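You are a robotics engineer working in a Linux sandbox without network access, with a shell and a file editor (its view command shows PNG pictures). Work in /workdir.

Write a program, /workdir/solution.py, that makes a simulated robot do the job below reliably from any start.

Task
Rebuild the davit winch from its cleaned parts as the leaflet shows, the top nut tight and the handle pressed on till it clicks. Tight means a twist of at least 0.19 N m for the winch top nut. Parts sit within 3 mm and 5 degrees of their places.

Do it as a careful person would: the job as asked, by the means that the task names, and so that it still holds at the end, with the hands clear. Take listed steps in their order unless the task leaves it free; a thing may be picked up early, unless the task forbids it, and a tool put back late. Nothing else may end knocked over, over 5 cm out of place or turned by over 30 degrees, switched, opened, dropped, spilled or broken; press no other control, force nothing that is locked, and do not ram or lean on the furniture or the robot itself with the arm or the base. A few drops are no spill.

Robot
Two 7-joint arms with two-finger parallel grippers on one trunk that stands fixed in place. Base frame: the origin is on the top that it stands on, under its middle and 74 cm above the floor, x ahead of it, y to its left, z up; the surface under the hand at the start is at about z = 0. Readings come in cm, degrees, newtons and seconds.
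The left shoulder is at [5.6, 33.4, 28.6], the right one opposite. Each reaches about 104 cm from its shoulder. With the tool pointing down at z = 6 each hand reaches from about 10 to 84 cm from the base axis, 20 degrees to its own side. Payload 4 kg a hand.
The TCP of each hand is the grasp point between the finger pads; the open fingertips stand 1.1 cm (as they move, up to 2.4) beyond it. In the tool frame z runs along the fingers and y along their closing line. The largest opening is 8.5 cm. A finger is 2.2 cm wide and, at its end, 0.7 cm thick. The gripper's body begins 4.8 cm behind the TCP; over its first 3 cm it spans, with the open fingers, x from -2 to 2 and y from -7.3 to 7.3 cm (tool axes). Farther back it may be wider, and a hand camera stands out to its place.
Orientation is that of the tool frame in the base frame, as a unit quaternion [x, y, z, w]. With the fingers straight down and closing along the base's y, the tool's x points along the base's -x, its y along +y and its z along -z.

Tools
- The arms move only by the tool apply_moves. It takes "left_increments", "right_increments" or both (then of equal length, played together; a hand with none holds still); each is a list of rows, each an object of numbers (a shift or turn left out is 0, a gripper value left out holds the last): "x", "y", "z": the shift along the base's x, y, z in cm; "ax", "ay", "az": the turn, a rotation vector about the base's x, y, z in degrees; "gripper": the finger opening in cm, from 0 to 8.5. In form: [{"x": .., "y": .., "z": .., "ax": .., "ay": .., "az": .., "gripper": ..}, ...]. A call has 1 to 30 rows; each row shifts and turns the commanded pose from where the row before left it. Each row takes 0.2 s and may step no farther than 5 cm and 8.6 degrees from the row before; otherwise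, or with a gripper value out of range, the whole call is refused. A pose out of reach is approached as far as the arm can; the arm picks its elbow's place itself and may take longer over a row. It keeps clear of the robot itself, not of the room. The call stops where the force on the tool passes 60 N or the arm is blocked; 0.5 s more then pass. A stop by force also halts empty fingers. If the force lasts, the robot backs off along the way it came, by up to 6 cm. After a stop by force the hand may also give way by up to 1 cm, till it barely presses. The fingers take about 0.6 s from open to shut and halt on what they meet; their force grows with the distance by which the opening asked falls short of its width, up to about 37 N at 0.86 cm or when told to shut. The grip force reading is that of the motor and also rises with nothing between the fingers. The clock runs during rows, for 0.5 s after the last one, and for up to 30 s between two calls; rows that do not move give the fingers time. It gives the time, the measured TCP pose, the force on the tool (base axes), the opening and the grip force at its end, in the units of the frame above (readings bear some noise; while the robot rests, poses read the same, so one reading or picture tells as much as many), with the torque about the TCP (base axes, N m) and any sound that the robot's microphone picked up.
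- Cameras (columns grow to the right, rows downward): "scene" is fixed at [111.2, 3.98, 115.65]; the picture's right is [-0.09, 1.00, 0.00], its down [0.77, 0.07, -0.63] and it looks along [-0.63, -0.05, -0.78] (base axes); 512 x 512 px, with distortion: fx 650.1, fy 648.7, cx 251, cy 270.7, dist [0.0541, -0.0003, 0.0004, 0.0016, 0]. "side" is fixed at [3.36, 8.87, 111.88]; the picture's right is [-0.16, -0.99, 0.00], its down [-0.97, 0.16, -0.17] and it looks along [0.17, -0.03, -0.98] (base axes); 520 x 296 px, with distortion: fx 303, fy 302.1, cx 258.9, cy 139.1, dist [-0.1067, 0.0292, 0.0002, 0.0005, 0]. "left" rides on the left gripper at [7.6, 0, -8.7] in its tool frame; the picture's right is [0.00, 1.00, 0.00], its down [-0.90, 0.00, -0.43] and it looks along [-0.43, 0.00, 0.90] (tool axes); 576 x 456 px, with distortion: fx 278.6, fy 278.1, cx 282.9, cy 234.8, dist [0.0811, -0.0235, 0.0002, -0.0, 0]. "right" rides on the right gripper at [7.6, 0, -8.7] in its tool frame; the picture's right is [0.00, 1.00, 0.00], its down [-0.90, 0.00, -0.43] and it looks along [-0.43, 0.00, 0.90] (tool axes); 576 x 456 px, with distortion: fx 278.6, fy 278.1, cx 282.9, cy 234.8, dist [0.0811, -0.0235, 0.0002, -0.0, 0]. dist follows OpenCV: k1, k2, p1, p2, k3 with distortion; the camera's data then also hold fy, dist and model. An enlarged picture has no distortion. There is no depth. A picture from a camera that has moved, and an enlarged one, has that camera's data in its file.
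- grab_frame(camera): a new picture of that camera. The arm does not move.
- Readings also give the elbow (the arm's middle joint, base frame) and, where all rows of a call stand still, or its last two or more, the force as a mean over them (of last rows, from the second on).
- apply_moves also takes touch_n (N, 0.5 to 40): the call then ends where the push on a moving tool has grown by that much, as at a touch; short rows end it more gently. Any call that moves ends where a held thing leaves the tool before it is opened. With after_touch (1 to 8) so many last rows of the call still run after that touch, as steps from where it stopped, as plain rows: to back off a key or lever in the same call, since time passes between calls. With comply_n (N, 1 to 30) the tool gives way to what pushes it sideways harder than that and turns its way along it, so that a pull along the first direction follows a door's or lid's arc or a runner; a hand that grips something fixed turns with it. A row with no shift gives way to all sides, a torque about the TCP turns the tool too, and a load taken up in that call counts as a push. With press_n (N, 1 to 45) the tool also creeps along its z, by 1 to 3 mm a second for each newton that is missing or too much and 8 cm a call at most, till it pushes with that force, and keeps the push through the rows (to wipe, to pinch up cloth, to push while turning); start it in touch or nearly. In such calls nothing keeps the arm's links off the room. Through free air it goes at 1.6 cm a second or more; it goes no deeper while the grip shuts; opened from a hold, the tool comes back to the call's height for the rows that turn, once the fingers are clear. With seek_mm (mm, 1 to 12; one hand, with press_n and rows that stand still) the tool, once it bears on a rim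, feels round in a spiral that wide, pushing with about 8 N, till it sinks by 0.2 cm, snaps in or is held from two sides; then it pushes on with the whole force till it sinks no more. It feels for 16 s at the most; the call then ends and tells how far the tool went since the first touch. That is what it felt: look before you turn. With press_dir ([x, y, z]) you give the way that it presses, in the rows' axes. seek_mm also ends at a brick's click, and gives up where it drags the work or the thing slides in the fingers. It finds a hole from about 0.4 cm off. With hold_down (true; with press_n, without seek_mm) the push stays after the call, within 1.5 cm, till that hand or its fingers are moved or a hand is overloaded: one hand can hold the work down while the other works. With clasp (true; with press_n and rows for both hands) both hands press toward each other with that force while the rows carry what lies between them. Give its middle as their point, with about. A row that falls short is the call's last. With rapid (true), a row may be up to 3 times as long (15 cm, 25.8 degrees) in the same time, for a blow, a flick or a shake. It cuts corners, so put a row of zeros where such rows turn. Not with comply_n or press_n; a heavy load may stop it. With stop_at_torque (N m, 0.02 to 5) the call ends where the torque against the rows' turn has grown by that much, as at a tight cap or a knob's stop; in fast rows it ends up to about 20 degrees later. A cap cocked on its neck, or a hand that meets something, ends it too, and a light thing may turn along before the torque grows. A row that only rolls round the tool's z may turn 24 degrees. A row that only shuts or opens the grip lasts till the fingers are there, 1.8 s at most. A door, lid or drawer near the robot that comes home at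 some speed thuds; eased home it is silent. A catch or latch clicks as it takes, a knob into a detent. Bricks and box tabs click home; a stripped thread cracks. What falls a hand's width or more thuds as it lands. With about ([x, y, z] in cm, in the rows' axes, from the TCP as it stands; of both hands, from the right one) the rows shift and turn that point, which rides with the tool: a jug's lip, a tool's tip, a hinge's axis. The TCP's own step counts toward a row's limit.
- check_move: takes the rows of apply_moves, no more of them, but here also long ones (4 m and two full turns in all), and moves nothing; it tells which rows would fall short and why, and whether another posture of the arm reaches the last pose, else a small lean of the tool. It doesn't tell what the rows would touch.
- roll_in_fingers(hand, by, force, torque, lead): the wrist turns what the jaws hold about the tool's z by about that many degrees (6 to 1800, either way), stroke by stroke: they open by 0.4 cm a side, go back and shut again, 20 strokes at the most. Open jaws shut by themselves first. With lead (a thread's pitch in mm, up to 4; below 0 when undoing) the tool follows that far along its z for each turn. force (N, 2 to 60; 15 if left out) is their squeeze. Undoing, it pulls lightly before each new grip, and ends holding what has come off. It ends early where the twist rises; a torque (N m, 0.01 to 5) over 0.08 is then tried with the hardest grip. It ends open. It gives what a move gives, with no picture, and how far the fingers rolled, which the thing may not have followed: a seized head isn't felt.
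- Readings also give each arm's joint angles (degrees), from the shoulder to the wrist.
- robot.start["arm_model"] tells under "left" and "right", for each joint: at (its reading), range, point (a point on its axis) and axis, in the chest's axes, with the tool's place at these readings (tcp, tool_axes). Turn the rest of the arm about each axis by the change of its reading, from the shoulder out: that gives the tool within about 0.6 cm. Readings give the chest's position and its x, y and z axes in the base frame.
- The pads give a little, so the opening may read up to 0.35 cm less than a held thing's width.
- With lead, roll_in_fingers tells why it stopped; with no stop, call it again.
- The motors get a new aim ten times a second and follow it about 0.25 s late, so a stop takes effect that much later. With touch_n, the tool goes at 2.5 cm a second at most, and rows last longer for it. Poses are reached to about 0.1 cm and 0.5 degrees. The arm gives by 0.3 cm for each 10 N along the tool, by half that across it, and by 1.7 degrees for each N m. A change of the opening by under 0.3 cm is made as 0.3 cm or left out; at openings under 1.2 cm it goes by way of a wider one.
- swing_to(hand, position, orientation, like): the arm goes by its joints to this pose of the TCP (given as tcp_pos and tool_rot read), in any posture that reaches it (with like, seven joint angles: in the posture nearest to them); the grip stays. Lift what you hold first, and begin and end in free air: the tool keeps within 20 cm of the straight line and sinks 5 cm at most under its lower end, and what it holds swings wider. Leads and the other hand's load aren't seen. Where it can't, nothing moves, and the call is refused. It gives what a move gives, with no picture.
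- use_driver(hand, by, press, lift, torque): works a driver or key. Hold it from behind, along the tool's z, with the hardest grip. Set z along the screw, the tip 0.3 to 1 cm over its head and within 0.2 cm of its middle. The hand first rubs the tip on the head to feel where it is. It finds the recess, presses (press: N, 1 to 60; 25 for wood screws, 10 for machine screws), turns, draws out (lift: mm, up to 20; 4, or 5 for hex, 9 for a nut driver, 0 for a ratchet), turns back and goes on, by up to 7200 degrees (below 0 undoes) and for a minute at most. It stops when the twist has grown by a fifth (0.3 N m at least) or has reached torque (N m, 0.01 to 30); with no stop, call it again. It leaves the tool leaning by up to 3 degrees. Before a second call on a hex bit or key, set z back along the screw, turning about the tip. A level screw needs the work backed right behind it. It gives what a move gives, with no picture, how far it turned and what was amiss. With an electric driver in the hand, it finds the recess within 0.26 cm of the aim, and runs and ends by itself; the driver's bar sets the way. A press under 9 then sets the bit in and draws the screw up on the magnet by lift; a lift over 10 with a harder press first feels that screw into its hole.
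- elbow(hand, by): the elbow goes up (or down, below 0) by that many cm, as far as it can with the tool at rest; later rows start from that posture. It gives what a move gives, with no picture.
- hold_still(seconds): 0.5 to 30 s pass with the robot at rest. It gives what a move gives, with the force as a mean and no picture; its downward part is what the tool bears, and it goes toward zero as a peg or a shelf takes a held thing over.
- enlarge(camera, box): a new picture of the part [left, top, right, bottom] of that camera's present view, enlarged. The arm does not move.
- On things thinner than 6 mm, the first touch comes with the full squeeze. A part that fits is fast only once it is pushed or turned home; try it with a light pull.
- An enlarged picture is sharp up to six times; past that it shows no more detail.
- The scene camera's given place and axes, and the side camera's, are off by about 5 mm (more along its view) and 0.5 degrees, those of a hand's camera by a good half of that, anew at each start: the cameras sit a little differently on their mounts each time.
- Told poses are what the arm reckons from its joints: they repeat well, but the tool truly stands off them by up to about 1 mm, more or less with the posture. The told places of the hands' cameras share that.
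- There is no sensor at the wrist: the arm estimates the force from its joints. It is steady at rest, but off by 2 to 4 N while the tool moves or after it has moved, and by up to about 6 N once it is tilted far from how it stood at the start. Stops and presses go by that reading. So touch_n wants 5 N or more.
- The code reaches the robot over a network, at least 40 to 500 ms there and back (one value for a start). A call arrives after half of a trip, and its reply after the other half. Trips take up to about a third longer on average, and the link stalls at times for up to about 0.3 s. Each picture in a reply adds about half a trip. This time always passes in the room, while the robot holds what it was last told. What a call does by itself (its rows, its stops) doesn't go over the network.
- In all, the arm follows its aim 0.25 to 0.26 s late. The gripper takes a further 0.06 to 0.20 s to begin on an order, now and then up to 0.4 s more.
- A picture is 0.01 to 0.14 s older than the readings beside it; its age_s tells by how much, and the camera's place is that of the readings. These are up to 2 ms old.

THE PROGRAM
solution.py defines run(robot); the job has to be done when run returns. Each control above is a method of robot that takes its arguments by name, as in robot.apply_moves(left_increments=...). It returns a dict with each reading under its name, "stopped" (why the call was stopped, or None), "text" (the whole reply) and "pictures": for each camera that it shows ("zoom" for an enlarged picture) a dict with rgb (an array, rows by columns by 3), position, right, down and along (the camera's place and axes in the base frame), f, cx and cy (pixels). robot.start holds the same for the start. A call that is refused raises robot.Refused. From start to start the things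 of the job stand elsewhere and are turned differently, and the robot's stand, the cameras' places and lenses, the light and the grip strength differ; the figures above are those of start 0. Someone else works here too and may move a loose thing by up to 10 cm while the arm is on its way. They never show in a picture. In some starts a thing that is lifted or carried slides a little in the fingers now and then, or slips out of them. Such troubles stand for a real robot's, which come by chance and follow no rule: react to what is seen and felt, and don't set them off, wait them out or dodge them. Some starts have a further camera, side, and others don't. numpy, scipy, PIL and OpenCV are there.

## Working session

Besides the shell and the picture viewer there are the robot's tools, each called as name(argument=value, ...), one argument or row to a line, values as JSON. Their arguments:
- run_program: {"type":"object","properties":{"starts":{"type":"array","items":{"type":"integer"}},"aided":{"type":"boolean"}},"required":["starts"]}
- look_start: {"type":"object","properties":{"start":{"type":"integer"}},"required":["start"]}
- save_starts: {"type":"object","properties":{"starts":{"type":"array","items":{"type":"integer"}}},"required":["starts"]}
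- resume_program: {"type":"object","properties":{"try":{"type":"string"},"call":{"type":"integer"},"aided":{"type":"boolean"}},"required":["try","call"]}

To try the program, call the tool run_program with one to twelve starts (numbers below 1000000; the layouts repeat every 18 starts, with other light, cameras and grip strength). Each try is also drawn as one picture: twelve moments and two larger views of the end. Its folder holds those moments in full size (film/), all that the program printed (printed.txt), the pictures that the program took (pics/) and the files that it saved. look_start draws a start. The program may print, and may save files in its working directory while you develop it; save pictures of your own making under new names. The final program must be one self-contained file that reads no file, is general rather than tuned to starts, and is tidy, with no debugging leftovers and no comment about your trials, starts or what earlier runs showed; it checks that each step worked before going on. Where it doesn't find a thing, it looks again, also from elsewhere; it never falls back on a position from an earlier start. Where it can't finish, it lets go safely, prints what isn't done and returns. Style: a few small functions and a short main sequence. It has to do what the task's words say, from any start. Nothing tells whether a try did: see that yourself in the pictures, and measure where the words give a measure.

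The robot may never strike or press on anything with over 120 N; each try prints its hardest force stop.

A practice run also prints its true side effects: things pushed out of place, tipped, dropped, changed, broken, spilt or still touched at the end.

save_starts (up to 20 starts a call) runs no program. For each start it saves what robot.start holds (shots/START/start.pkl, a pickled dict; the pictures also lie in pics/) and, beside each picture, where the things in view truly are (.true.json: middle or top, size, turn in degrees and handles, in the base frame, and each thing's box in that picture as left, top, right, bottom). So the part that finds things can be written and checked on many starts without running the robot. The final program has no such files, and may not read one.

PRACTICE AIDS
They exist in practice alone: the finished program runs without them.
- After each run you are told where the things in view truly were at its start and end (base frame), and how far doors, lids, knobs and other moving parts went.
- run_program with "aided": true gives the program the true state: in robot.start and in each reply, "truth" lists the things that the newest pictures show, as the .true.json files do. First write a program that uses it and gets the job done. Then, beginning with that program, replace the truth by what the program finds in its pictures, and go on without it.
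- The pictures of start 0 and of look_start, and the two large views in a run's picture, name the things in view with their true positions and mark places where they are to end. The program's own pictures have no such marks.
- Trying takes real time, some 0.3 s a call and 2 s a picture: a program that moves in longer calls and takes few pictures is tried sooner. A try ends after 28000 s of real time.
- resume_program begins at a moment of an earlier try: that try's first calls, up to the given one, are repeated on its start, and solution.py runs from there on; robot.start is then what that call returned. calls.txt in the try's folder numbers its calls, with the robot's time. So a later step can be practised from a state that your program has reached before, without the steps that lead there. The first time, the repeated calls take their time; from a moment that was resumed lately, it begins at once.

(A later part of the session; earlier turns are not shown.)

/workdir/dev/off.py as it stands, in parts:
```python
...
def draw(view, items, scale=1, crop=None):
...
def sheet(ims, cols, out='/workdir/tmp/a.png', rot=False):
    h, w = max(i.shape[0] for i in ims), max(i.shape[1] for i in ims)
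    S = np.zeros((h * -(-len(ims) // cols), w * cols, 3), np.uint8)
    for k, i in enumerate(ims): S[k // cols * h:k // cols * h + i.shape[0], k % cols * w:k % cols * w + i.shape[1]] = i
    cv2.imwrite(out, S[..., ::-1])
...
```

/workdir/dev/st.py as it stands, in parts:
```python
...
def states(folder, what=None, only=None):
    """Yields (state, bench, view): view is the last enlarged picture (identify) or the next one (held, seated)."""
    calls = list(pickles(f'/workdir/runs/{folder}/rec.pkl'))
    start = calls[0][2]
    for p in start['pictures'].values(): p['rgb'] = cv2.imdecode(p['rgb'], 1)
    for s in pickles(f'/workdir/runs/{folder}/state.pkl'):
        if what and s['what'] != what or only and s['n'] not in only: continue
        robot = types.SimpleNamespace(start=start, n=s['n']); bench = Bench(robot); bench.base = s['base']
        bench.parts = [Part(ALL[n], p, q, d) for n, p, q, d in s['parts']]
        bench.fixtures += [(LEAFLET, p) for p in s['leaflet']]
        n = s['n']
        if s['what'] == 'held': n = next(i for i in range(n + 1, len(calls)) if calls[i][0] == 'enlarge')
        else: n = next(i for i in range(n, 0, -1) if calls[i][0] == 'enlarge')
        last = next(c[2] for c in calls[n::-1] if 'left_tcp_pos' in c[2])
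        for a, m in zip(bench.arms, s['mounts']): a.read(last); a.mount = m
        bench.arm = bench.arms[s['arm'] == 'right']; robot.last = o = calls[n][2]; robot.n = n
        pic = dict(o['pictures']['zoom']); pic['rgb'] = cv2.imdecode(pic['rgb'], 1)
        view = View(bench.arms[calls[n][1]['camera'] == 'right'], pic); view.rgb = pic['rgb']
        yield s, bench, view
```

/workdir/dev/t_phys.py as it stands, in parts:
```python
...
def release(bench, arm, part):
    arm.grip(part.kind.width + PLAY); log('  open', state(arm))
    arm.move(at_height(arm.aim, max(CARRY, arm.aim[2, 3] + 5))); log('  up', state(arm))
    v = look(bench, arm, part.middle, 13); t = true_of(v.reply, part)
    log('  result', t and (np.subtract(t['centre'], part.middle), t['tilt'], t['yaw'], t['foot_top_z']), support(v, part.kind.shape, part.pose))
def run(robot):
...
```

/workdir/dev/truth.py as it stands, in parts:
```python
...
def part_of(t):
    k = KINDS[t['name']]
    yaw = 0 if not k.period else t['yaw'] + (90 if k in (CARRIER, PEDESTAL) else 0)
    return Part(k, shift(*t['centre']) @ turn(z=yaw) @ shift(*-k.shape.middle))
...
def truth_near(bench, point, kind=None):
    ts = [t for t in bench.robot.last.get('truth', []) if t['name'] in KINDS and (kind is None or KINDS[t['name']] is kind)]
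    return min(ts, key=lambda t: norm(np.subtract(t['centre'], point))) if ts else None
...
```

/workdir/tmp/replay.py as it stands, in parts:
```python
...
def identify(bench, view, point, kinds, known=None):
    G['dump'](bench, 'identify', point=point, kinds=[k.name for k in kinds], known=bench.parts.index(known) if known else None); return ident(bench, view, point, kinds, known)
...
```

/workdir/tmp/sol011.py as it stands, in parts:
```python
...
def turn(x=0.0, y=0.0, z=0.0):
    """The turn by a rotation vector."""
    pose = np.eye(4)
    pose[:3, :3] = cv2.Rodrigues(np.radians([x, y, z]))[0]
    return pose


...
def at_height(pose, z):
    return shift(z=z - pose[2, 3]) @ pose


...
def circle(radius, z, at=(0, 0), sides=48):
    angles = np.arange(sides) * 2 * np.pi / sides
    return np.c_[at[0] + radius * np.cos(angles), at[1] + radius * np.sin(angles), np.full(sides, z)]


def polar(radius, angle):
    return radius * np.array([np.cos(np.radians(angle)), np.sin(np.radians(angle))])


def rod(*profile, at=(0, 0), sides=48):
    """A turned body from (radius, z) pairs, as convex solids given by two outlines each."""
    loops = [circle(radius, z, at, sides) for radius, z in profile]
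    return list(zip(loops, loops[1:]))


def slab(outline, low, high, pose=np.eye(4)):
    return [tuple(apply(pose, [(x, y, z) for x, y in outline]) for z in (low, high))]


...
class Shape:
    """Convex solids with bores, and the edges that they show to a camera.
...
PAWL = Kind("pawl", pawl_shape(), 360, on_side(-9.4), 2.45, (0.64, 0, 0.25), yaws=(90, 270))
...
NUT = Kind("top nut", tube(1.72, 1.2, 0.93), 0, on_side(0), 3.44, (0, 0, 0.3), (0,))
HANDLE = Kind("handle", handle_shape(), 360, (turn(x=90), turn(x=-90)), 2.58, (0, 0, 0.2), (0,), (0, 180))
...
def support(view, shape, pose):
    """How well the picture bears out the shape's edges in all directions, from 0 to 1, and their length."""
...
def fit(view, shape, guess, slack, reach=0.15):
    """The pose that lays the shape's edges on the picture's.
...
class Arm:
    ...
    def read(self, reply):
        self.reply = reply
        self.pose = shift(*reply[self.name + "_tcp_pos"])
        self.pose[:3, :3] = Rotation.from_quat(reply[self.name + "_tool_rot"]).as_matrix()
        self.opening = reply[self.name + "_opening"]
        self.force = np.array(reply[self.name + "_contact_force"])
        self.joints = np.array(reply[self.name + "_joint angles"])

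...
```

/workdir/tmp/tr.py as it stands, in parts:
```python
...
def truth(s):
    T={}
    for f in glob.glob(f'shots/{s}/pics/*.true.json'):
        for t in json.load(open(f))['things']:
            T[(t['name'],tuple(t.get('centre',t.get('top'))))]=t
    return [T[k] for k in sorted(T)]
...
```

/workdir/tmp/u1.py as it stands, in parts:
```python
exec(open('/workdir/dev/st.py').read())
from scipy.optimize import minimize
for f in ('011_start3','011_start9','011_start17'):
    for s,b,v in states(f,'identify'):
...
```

```bash
cd /workdir && cat > tmp/u2.py <<'E'
exec(open('/workdir/dev/st.py').read())
which=sys.argv[1]
def nut(tips,roots,bore,h,a,b):
    count=30; flanks=(roots,-a),(tips,-b),(tips,b),(roots,a)
    teeth=[slab([polar(r,(k+p)*360/count) for r,p in flanks],0,h)[0] for k in range(count)]
    low,high=map(np.vstack,zip(*teeth))
    return Shape(rod((roots,0),(roots,h),sides=24)+teeth,[(0,0,bore)],[high,circle(bore,h)],[low,circle(bore,0)],True,0.1)
def pawl(nose,w,r,bore,h):
    outline=[(nose,w)]+[polar(r,a) for a in np.linspace(80,280,17)]+[(nose,-w)]
    return Shape(slab(outline,0,h),[(0,0,bore)],[circle(bore,h)]*2,[circle(bore,0)],spacing=0.1)
def handle(r,h,w0,w1,lo,hi,L,kr,klo,khi,gr,gtop,sock):
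    solids=rod((r,0),(r,h))+slab([(1,-w0),(14,-w1),(14,w1),(1,w0)],lo,hi)
    solids+=rod((kr,klo),(kr,khi),at=(L,0))+rod((gr-.03,khi),(gr,gtop-.6),(0.95,gtop),at=(L,0))
    return Shape(solids,[(0,0,0.66)],[circle(sock,h,sides=8)]*2,spacing=0.2)
make,x,kind,step={'nut':(nut,[1.74,1.62,.93,1.2,.325,.145],NUT,.02),'pawl':(pawl,[1.85,.275,.575,.283,1.4],PAWL,.02),
  'handle':(handle,[1.29,1.73,.8,.61,.6,1.4,15,1.28,.3,1.5,1.25,7.4,.675],HANDLE,.06)}[which]
data=[]
for f in ('011_start3','011_start9','011_start17'):
    for s,b,v in states(f,'identify'):
        t=truth_near(b,s['point'],kind)
        if t and t['tilt']==0 and norm(np.subtract(t['centre'],s['point']))<3 and kind.name in s['kinds']:
            p=at_height(part_of(t).pose,t['foot_top_z'][0]); sh=make(*x)
            p=max((fit(v,sh,p@turn(z=k),(1,.02,.3,10),.2) for k in ((0,4,8) if kind is NUT else (0,))),key=lambda p:support(v,sh,p))
            if support(v,sh,p)[0]>.35: data.append((v,p))
data=data[::max(1,len(data)//10)]
def score(x):
    sh=make(*x); return np.mean([support(v,sh,fit(v,sh,p,(1,.02,.3,10),.05))[0] for v,p in data])
x=np.array(x); best=score(x); print(len(data),best)
for st in (step*2,step,step/2):
    for i in range(len(x)):
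        for sg in (1,-1):
            while True:
                y=x.copy(); y[i]+=sg*st; q=score(y)
                if q>best+1e-3: x,best=y,q
                else: break
    print(x,best,flush=True)
sh=make(*x); print([round(fit(v,sh,p,(1,.5,3,10),.1)[2,3]-p[2,3],2) for v,p in data])
sheet([draw(v,[(sh,fit(v,sh,p,(1,.02,.3,10),.05))]) for v,p in data[:4]],2,f'/workdir/tmp/{which}.png')
E
export OMP_NUM_THREADS=1; (python3 tmp/u2.py nut; python3 tmp/u2.py pawl) > tmp/o1.txt 2>&1 & python3 tmp/u2.py handle > tmp/o2.txt 2>&1; wait; cat tmp/o1.txt tmp/o2.txt
```

```text
4 0.549972287248764
[1.74 1.66 0.93 1.24 0.36 0.14] 0.6585086028422892
[1.76 1.64 0.93 1.22 0.39 0.14] 0.7123572921672386
[1.76 1.64 0.93 1.21 0.39 0.14] 0.7143230736386162
[np.float64(-0.04), np.float64(0.02), np.float64(-0.05), np.float64(-0.07)]
13 0.7451151469286299
[1.85 0.28 0.57 0.28 1.44] 0.7543695504144855
[1.83 0.28 0.59 0.28 1.38] 0.7738095221155799
[1.83 0.29 0.59 0.28 1.39] 0.7791598869571057
[np.float64(0.27), np.float64(-0.03), np.float64(-0.04), np.float64(-0.16), np.float64(0.1), np.float64(0.03), np.float64(0.09), np.float64(-0.24), np.float64(0.1), np.float64(0.0), np.float64(-0.14), np.float64(-0.53), np.float64(0.08)]
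16 0.6560048832053619
[ 1.29  1.61  0.8   0.61  0.72  1.52 15.    0.56  0.3   1.14  1.25  7.4   0.68] 0.6859732496863271
[ 1.29  1.61  0.8   0.61  0.72  1.4  15.    0.56  0.3   1.14  1.25  7.34  0.68] 0.6903935209072811
[ 1.29  1.61  0.8   0.67  0.72  1.28 15.    0.56  0.3   1.14  1.25  7.34  0.68] 0.7139495926930168
[np.float64(-0.16), np.float64(-0.1), np.float64(0.07), np.float64(0.08), np.float64(-0.03), np.float64(-0.11), np.float64(-0.09), np.float64(-0.0), np.float64(-0.06), np.float64(-0.08), np.float64(-0.08), np.float64(-0.04), np.float64(0.04), np.float64(-0.12), np.float64(-0.28), np.float64(-0.31)]
```

```bash
cd /workdir && cat > tmp/u3.py <<'E'
exec(open('/workdir/dev/st.py').read())
ims=[]
for s,b,v in states('011_start3','identify',(669,674,611)):
    t=truth_near(b,s['point'],HANDLE); print(s['n'],t)
    p=identify(b,v,s['point'],[HANDLE],b.parts[s['known']] if s['known'] is not None else None)
    p=p.pose if p else b.parts[s['known']].pose
    ims.append(draw(v,[(HANDLE.shape,p)],1.5))
sheet(ims[-2:],2)
E
OMP_NUM_THREADS=1 python3 tmp/u3.py
```

```text
611 {'name': 'winch handle', 'centre': [25.6, -21.1, 4.9], 'size': [17.6, 2.6, 7.4], 'yaw': -90.0, 'tilt': 0, 'foot_top_z': [1.2, 8.6]}
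  found 611 handle 0.81 [ 25.56 -21.07   5.35] lean 4 yaw -90 true handle off [-0.04  0.03  0.45] tilt 0 yaw -90.0 | handle:2.4/0.30 handleL:5.6/0.34 handle:13.2/0.57 lean 24.59
669 {'name': 'winch handle', 'centre': [25.0, -5.1, 3.1], 'size': [17.6, 2.6, 7.4], 'yaw': -76.0, 'tilt': 91, 'foot_top_z': [1.0, 5.1]}
  found 669 handle 0.54 [25.22 -4.98  2.49] lean 90 yaw 95 true handle off [ 0.22  0.12 -0.61] tilt 91 yaw -76.0 | handleL:8.0/0.37 handleL:12.7/0.46 handleL:15.3/0.54 lean 17.57
674 {'name': 'winch handle', 'centre': [25.0, -5.1, 3.1], 'size': [17.6, 2.6, 7.4], 'yaw': -76.0, 'tilt': 91, 'foot_top_z': [1.0, 5.1]}
  reject 674 handle 0.30 [ 32.63 -15.77   2.73] lean 89 yaw 91 true handle off [  7.63 -10.67  -0.37] tilt 91 yaw -76.0 | handle:-1.2/0.15 handleL:0.7/0.23 handleL:1.7/0.28 lean 3.26
```

View /workdir/tmp/a.png

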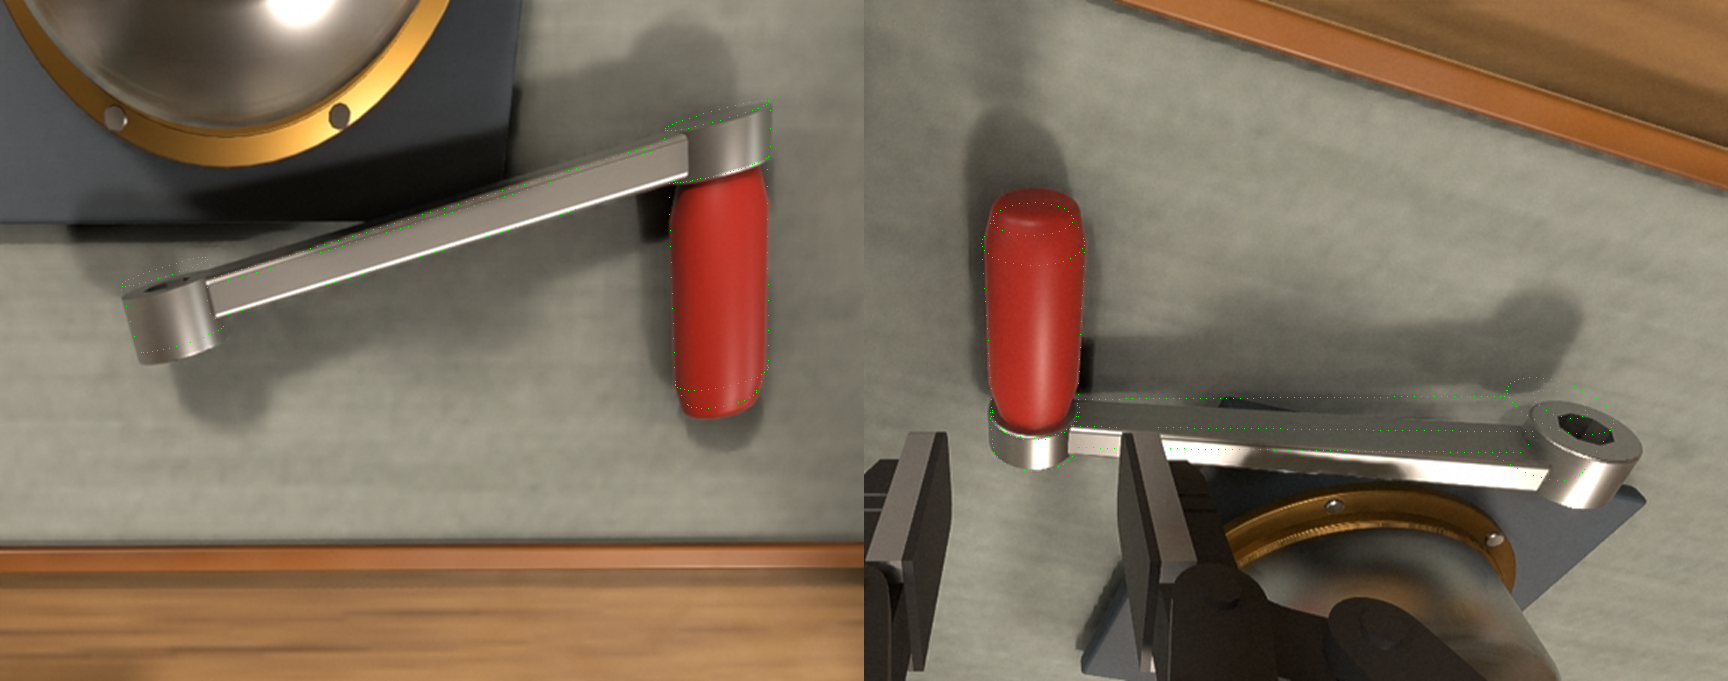

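```bash
cd /workdir && cat tmp/tr.py | head -20; python3 - <<'E'
exec(open('/workdir/tmp/tr.py').read())
for s in range(18):
    T=truth(s); T=T.values() if isinstance(T,dict) else T
    print(s,[(t['name'].replace('winch ',''),t['centre'],t['tilt']) for t in T if t.get('tilt') and 'leaflet' not in t['name']])
E
```

```text
import json,glob
def truth(s):
    T={}
    for f in glob.glob(f'shots/{s}/pics/*.true.json'):
        for t in json.load(open(f))['things']:
            T[(t['name'],tuple(t.get('centre',t.get('top'))))]=t
    return [T[k] for k in sorted(T)]
if __name__=='__main__':
  for s in range(18):
    T=truth(s)
    print(s,len(T),'; '.join(f"{t['name'].replace('winch ','').replace(' ','_')} {t['centre'][0]},{t['centre'][1]},{t['centre'][2]} y{t['yaw']:.0f}"+(f" TILT{t['tilt']}" if t['tilt'] else '') for t in T))
  print(set((t['name'],tuple(t['size'])) for s in range(18) for t in truth(s)))
0 16 bearing_spacer 33.3,27.1,2.0 y-143; gear_carrier 44.1,7.9,2.2 y-78; large_gear 25.6,5.4,1.9 y-90; roller_bearing 46.5,25.1,2.5 y-15; roller_bearing 46.6,18.6,2.5 y-19; small_gear 15.6,21.4,0.7 y147; small_gear 22.8,28.5,1.9 y144; small_gear 35.0,21.1,1.9 y118; drum 43.1,-27.6,6.4 y-90; handle 25.6,-31.1,4.9 y-90; leaflet 63.8,0.1,13.3 y-92; pawl 23.6,17.9,1.9 y79; pawl 30.0,28.1,1.7 y-146 TILT90; pawl 45.1,-1.4,1.9 y-6; top_nut 36.0,-40.6,1.8 y14; top_plate 45.6,-40.6,2.3 y-90
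1 16 bearing_spacer 39.8,41.6,2.0 y36; gear_carrier 43.4,22.9,2.2 y-135; large_gear 15.8,15.0,0.7 y-147; roller_bearing 45.6,33.4,2.5 y-90; roller_bearing 46.6,40.4,2.5 y-90; small_gear 16.8,8.5,0.7 y-77; small_gear 21.9,43.8,1.9 y-15; small_gear 28.2,26.5,1.9 y-136; drum 44.0,-8.4,6.4 y-163; handle 25.6,-16.1,4.9 y-90; leaflet 63.8,-0.4,13.3 y-91; pawl 16.2,40.2,0.7 y20; pawl 16.3,30.6,0.7 y140; pawl 49.4,10.0,1.9 y5; top_nut 36.4,-26.6,1.8 y140; top_plate 45.6,-25.6,2.3 y-90
2 16 bearing_spacer 48.9,19.8,2.0 y-80; gear_carrier 44.1,7.9,2.2 y-78; large_gear 15.9,-16.4,0.7 y39; roller_bearing 39.5,18.9,2.5 y-35; roller_bearing 41.4,25.5,2.5 y155; small_gear 16.8,9.0,0.7 y-91; small_gear 23.6,25.5,1.9 y117; small_gear 32.3,27.9,1.9 y131; drum 43.1,-27.6,6.4 y-90; handle 25.6,-31.1,4.9 y-90; pawl 15.9,23.3,0.7 y147; pawl 27.4,13.1,1.7 y155 TILT90; pawl 45.8,-6.6,1.9 y-112; pedestal 35.6,-8.6,9.1 y-90; top_nut 37.1,-42.4,1.8 y-100; top_plate 45.6,-40.6,2.3 y-90
3 16 bearing_spacer 48.8,37.7,2.0 y168; gear_carrier 44.1,17.9,2.2 y-78; large_gear 25.6,15.4,1.9 y-90; roller_bearing 42.1,31.4,2.5 y16; roller_bearing 42.8,38.1,2.5 y-67; small_gear 20.9,36.2,1.9 y44; small_gear 21.1,26.9,1.9 y-164; small_gear 30.9,38.2,1.9 y-150; drum 43.1,-17.6,6.4 y-90; handle 25.6,-21.1,4.9 y-90; pawl 17.0,21.4,0.7 y-118; pawl 30.6,34.6,1.9 y-7; pawl 47.5,4.8,1.9 y15; pedestal 35.6,1.4,9.1 y-90; top_nut 37.1,-30.6,1.8 y-90; top_plate 45.6,-30.6,2.3 y-90
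4 16 bearing_spacer 32.8,35.4,2.0 y9; gear_carrier 44.1,17.9,2.2 y-78; large_gear 25.6,15.4,1.9 y-90; roller_bearing 41.6,39.4,2.7 y-149 TILT9; roller_bearing 47.7,29.6,2.5 y-55; small_gear 16.7,33.0,0.7 y23; small_gear 25.9,40.0,2.2 y163 TILT14; small_gear 31.4,25.9,1.9 y14; drum 44.8,-12.1,6.4 y176; handle 25.6,-21.1,4.9 y-90; pawl 15.7,38.0,0.5 y-68 TILT90; pawl 20.2,26.6,1.9 y47; pawl 49.4,9.7,1.9 y21; pedestal 35.6,1.4,9.1 y-90; top_nut 35.6,-25.1,1.8 y119; top_plate 45.6,-30.6,2.3 y-90
5 16 bearing_spacer 33.6,21.2,2.0 y-173; gear_carrier 37.8,8.0,2.2 y107; large_gear 10.2,-10.0,0.7 y77; roller_bearing 40.3,19.5,2.5 y-11; roller_bearing 50.9,17.0,1.3 y3; small_gear 11.2,26.0,0.7 y-37; small_gear 23.1,26.8,1.9 y-149; small_gear 27.5,27.0,1.9 y94; drum 38.7,-25.7,6.4 y-5; handle 20.6,-31.1,4.9 y-90; leaflet 58.9,-12.2,13.3 y-90; pawl 15.1,21.0,1.9 y-93; pawl 15.5,0.2,1.9 y-86; pawl 28.7,6.2,1.9 y-20; top_nut 30.5,-35.6,1.8 y-59; top_plate 40.6,-40.6,2.3 y-90
6 16 bearing_spacer 39.3,38.5,2.0 y-46; gear_carrier 41.2,19.6,2.2 y-179; large_gear 16.1,32.0,0.7 y32; roller_bearing 47.8,39.6,2.8 y140 TILT9; roller_bearing 55.0,35.3,1.3 y94; small_gear 21.8,39.2,1.9 y117; small_gear 27.3,34.5,1.9 y50; small_gear 31.6,27.0,1.9 y-80; drum 43.1,-17.6,6.4 y-90; handle 25.6,-21.1,4.9 y-90; leaflet 63.4,-2.1,13.3 y-89; pawl 16.9,4.2,0.7 y-55; pawl 33.6,29.7,1.9 y30; pawl 46.3,7.8,1.9 y78; top_nut 55.1,-30.7,0.6 y100; top_plate 45.6,-30.6,2.3 y-90
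7 16 bearing_spacer 38.4,38.4,2.0 y-137; gear_carrier 44.1,17.9,2.2 y-78; large_gear 16.1,30.7,0.7 y65; roller_bearing 43.0,28.7,2.5 y-27; roller_bearing 46.6,35.4,2.5 y-90; small_gear 15.8,25.0,0.7 y-151; small_gear 16.8,10.5,0.7 y5; small_gear 23.9,37.9,1.9 y-124; drum 43.1,-17.6,6.4 y-90; handle 25.6,-21.1,4.9 y-90; pawl 16.1,-1.6,0.5 y78 TILT90; pawl 26.6,38.1,1.9 y148; pawl 33.7,16.2,1.9 y-20; pedestal 35.6,1.4,9.1 y-90; top_nut 37.0,-26.1,1.8 y31; top_plate 45.6,-30.6,2.3 y-90
8 16 bearing_spacer 42.5,24.9,2.0 y-171; gear_carrier 42.4,16.6,2.2 y83; large_gear 25.6,15.4,1.9 y-90; roller_bearing 42.6,37.4,2.5 y-125; roller_bearing 55.4,33.6,1.3 y-53; small_gear 24.3,29.4,1.9 y-108; small_gear 28.4,33.2,1.9 y-67; small_gear 31.3,26.9,1.9 y121; drum 42.7,-15.8,6.4 y85; handle 25.6,-21.1,4.9 y-90; pawl -1.0,32.5,0.7 y21 TILT180; pawl 31.5,37.4,1.9 y-152; pawl 48.7,6.5,1.9 y102; pedestal 35.6,1.4,9.1 y-90; top_nut 54.9,-28.9,0.6 y-143; top_plate 45.6,-30.6,2.3 y-90
9 16 bearing_spacer 35.1,43.0,2.0 y14; gear_carrier 44.1,22.9,2.2 y-78; large_gear 15.9,18.7,0.7 y-124; roller_bearing 45.6,33.4,2.5 y-90; roller_bearing 47.6,43.8,2.5 y57; small_gear 16.3,31.8,0.7 y-92; small_gear 25.3,39.4,1.9 y89; small_gear 29.9,36.8,1.9 y-166; drum 43.1,-12.6,6.4 y-90; handle 25.6,-16.1,4.9 y-90; pawl 17.0,25.1,0.7 y69; pawl 24.1,43.7,1.9 y-36; pawl 33.7,21.2,1.9 y-20; pedestal 35.6,6.4,9.1 y-90; top_nut 37.6,-25.6,1.8 y159; top_plate 45.6,-25.6,2.3 y-90
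10 16 bearing_spacer 38.6,40.4,2.0 y-90; gear_carrier 44.1,22.9,2.2 y-78; large_gear 30.8,36.5,1.9 y112; roller_bearing 41.0,36.3,2.5 y141; roller_bearing 46.9,39.1,2.5 y86; small_gear 16.2,8.7,0.7 y39; small_gear 16.4,40.0,0.7 y154; small_gear 30.0,43.8,1.9 y23; drum 43.1,-12.6,6.4 y-90; handle 25.6,-16.1,4.9 y-90; pawl 16.7,19.0,0.7 y-125; pawl 19.5,39.2,2.2 y-147 TILT15; pawl 33.7,21.2,1.9 y-20; pedestal 35.6,6.4,9.1 y-90; top_nut 55.0,-27.2,0.6 y-4; top_plate 45.6,-25.6,2.3 y-90
11 16 bearing_spacer 54.6,26.6,0.8 y56; gear_carrier 43.5,11.5,2.2 y-78; large_gear 25.0,9.0,1.9 y-90; roller_bearing 33.1,32.4,2.5 y101; roller_bearing 42.3,29.4,2.5 y-141; small_gear 23.7,28.9,2.4 y102 TILT90; small_gear 28.0,31.9,1.9 y72; small_gear 47.0,28.9,2.4 y55 TILT90; drum 42.5,-24.0,6.4 y-90; handle 25.0,-27.5,4.9 y-90; pawl 27.5,28.1,1.9 y-162; pawl 33.0,23.3,1.9 y30; pawl 33.1,9.8,1.9 y-20; pedestal 35.0,-5.0,9.1 y-90; top_nut 55.3,-30.8,0.6 y51; top_plate 45.0,-37.0,2.3 y-90
12 16 bearing_spacer 44.7,39.2,2.2 y-15 TILT8; gear_carrier 44.1,17.9,2.2 y-78; large_gear 16.1,2.3,0.7 y-32; roller_bearing 45.7,30.0,2.5 y-114; roller_bearing 55.4,36.8,1.3 y-44; small_gear 20.1,29.5,1.9 y0; small_gear 21.3,34.2,1.9 y177; small_gear 28.6,37.6,1.9 y-171; drum 43.1,-17.6,6.4 y-90; handle 25.6,-21.1,4.9 y-90; leaflet 63.8,-4.7,13.3 y-91; pawl 20.0,24.9,1.9 y90; pawl 33.7,16.2,1.9 y-20; pawl 37.1,10.7,1.7 y-82 TILT90; top_nut 39.1,-40.7,0.6 y76; top_plate 45.6,-30.6,2.3 y-90
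13 16 bearing_spacer 35.0,32.5,2.0 y8; gear_carrier 40.5,17.1,2.2 y-87; large_gear 10.6,6.7,0.7 y122; roller_bearing 35.0,28.5,2.5 y153; roller_bearing 42.0,33.8,2.5 y1; small_gear 10.9,23.1,0.7 y-80; small_gear 16.0,29.9,1.9 y129; small_gear 27.3,32.3,1.9 y115; drum 38.1,-22.6,6.4 y-90; handle 20.6,-26.1,4.9 y-90; pawl 15.8,19.5,1.9 y-145; pawl 20.2,34.7,1.9 y10; pawl 28.7,11.2,1.9 y-20; pedestal 30.6,-3.6,9.1 y-90; top_nut 30.6,-30.5,1.8 y75; top_plate 40.6,-35.6,2.3 y-90
14 16 bearing_spacer 39.9,36.7,2.0 y-54; gear_carrier 44.3,17.2,2.2 y-113; large_gear 16.3,34.1,0.7 y20; roller_bearing 45.8,33.5,2.5 y-4; roller_bearing 46.0,27.0,2.5 y-90; small_gear 15.6,5.1,0.7 y-133; small_gear 23.7,30.6,1.9 y-87; small_gear 29.9,36.1,1.9 y125; drum 44.4,-19.0,6.4 y-90; handle 15.8,-5.5,1.3 y91 TILT90; pawl 16.3,20.5,0.7 y-31; pawl 23.5,23.1,1.9 y159; pawl 45.4,8.5,1.9 y-146; pedestal 37.0,0.0,9.1 y-90; top_nut 34.9,-33.6,1.8 y-86; top_plate 45.6,-32.0,2.5 y-90 TILT25
15 16 bearing_spacer 50.4,34.8,2.0 y-91; gear_carrier 43.2,20.4,2.2 y31; large_gear 25.6,15.4,1.9 y-90; roller_bearing 42.7,30.5,2.5 y-67; roller_bearing 48.4,30.7,2.5 y5; small_gear 16.7,23.9,0.7 y160; small_gear 22.1,32.2,1.9 y8; small_gear 31.0,38.4,1.9 y-117; drum 43.1,-17.6,6.4 y-90; handle 25.6,-21.1,4.9 y-90; pawl 19.2,36.9,2.2 y-148 TILT18; pawl 22.8,37.8,1.9 y-118; pawl 47.2,-2.3,1.9 y-59; pedestal 35.6,1.4,9.1 y-90; top_nut 34.7,-40.7,0.6 y-7; top_plate 45.6,-30.6,2.3 y-90
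16 16 bearing_spacer 36.7,35.9,2.0 y-164; gear_carrier 44.1,17.9,2.2 y-78; large_gear 25.6,15.4,1.9 y-90; roller_bearing 42.4,31.9,2.5 y17; roller_bearing 55.1,33.2,1.3 y46; small_gear 21.2,40.2,2.2 y85 TILT16; small_gear 23.3,33.4,1.9 y-130; small_gear 26.9,34.8,1.9 y86; drum 43.1,-17.6,6.4 y-90; handle 25.6,-21.1,4.9 y-90; pawl 16.8,27.9,0.7 y93; pawl 28.8,29.6,1.9 y84; pawl 43.6,-6.3,1.9 y96; pedestal 35.6,1.4,9.1 y-90; top_nut 37.1,-30.6,1.8 y-90; top_plate 45.6,-30.6,2.3 y-90
17 16 bearing_spacer 37.5,35.3,2.0 y-91; gear_carrier 44.1,17.9,2.2 y-78; large_gear 25.6,15.4,1.9 y-90; roller_bearing 47.7,28.8,2.5 y178; roller_bearing 55.4,38.3,1.3 y-156; small_gear 16.2,7.2,0.7 y146; small_gear 20.9,35.3,1.9 y-168; small_gear 32.2,38.9,1.9 y90; drum 43.1,-17.6,6.4 y-90; handle 25.6,-21.1,4.9 y-90; leaflet 63.6,-6.7,13.3 y-89; pawl 22.0,31.3,1.9 y-85; pawl 29.6,29.2,1.9 y178; pawl 49.2,3.6,1.9 y33; top_nut 37.1,-25.0,1.8 y-29; top_plate 45.6,-30.6,2.3 y-90
{('winch leaflet', (42.0, 19.3, 26.5)), ('bearing spacer', (3.4, 3.4, 1.6)), ('winch pedestal', (15.0, 15.0, 15.8)), ('small winch gear', (2.5, 2.5, 1.4)), ('roller bearing', (3.5, 3.5, 2.6)), ('winch pawl', (2.4, 1.2, 1.4)), ('winch top nut', (3.4, 3.4, 1.2)), ('winch handle', (17.6, 2.6, 7.4)), ('winch drum', (10.6, 10.6, 10.4)), ('winch top plate', (5.2, 5.2, 0.4)), ('large winch gear', (3.9, 3.9, 1.4)), ('gear carrier', (9.0, 9.0, 1.9))}
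0 [('pawl', [30.0, 28.1, 1.7], 90)]
1 []
2 [('pawl', [27.4, 13.1, 1.7], 90)]
3 []
4 [('roller bearing', [41.6, 39.4, 2.7], 9), ('small gear', [25.9, 40.0, 2.2], 14), ('pawl', [15.7, 38.0, 0.5], 90)]
5 []
6 [('roller bearing', [47.8, 39.6, 2.8], 9)]
7 [('pawl', [16.1, -1.6, 0.5], 90)]
8 [('pawl', [-1.0, 32.5, 0.7], 180)]
9 []
10 [('pawl', [19.5, 39.2, 2.2], 15)]
11 [('small gear', [23.7, 28.9, 2.4], 90), ('small gear', [47.0, 28.9, 2.4], 90)]
12 [('bearing spacer', [44.7, 39.2, 2.2], 8), ('pawl', [37.1, 10.7, 1.7], 90)]
13 []
14 [('handle', [15.8, -5.5, 1.3], 90), ('top plate', [45.6, -32.0, 2.5], 25)]
15 [('pawl', [19.2, 36.9, 2.2], 18)]
16 [('small gear', [21.2, 40.2, 2.2], 16)]
17 []
```

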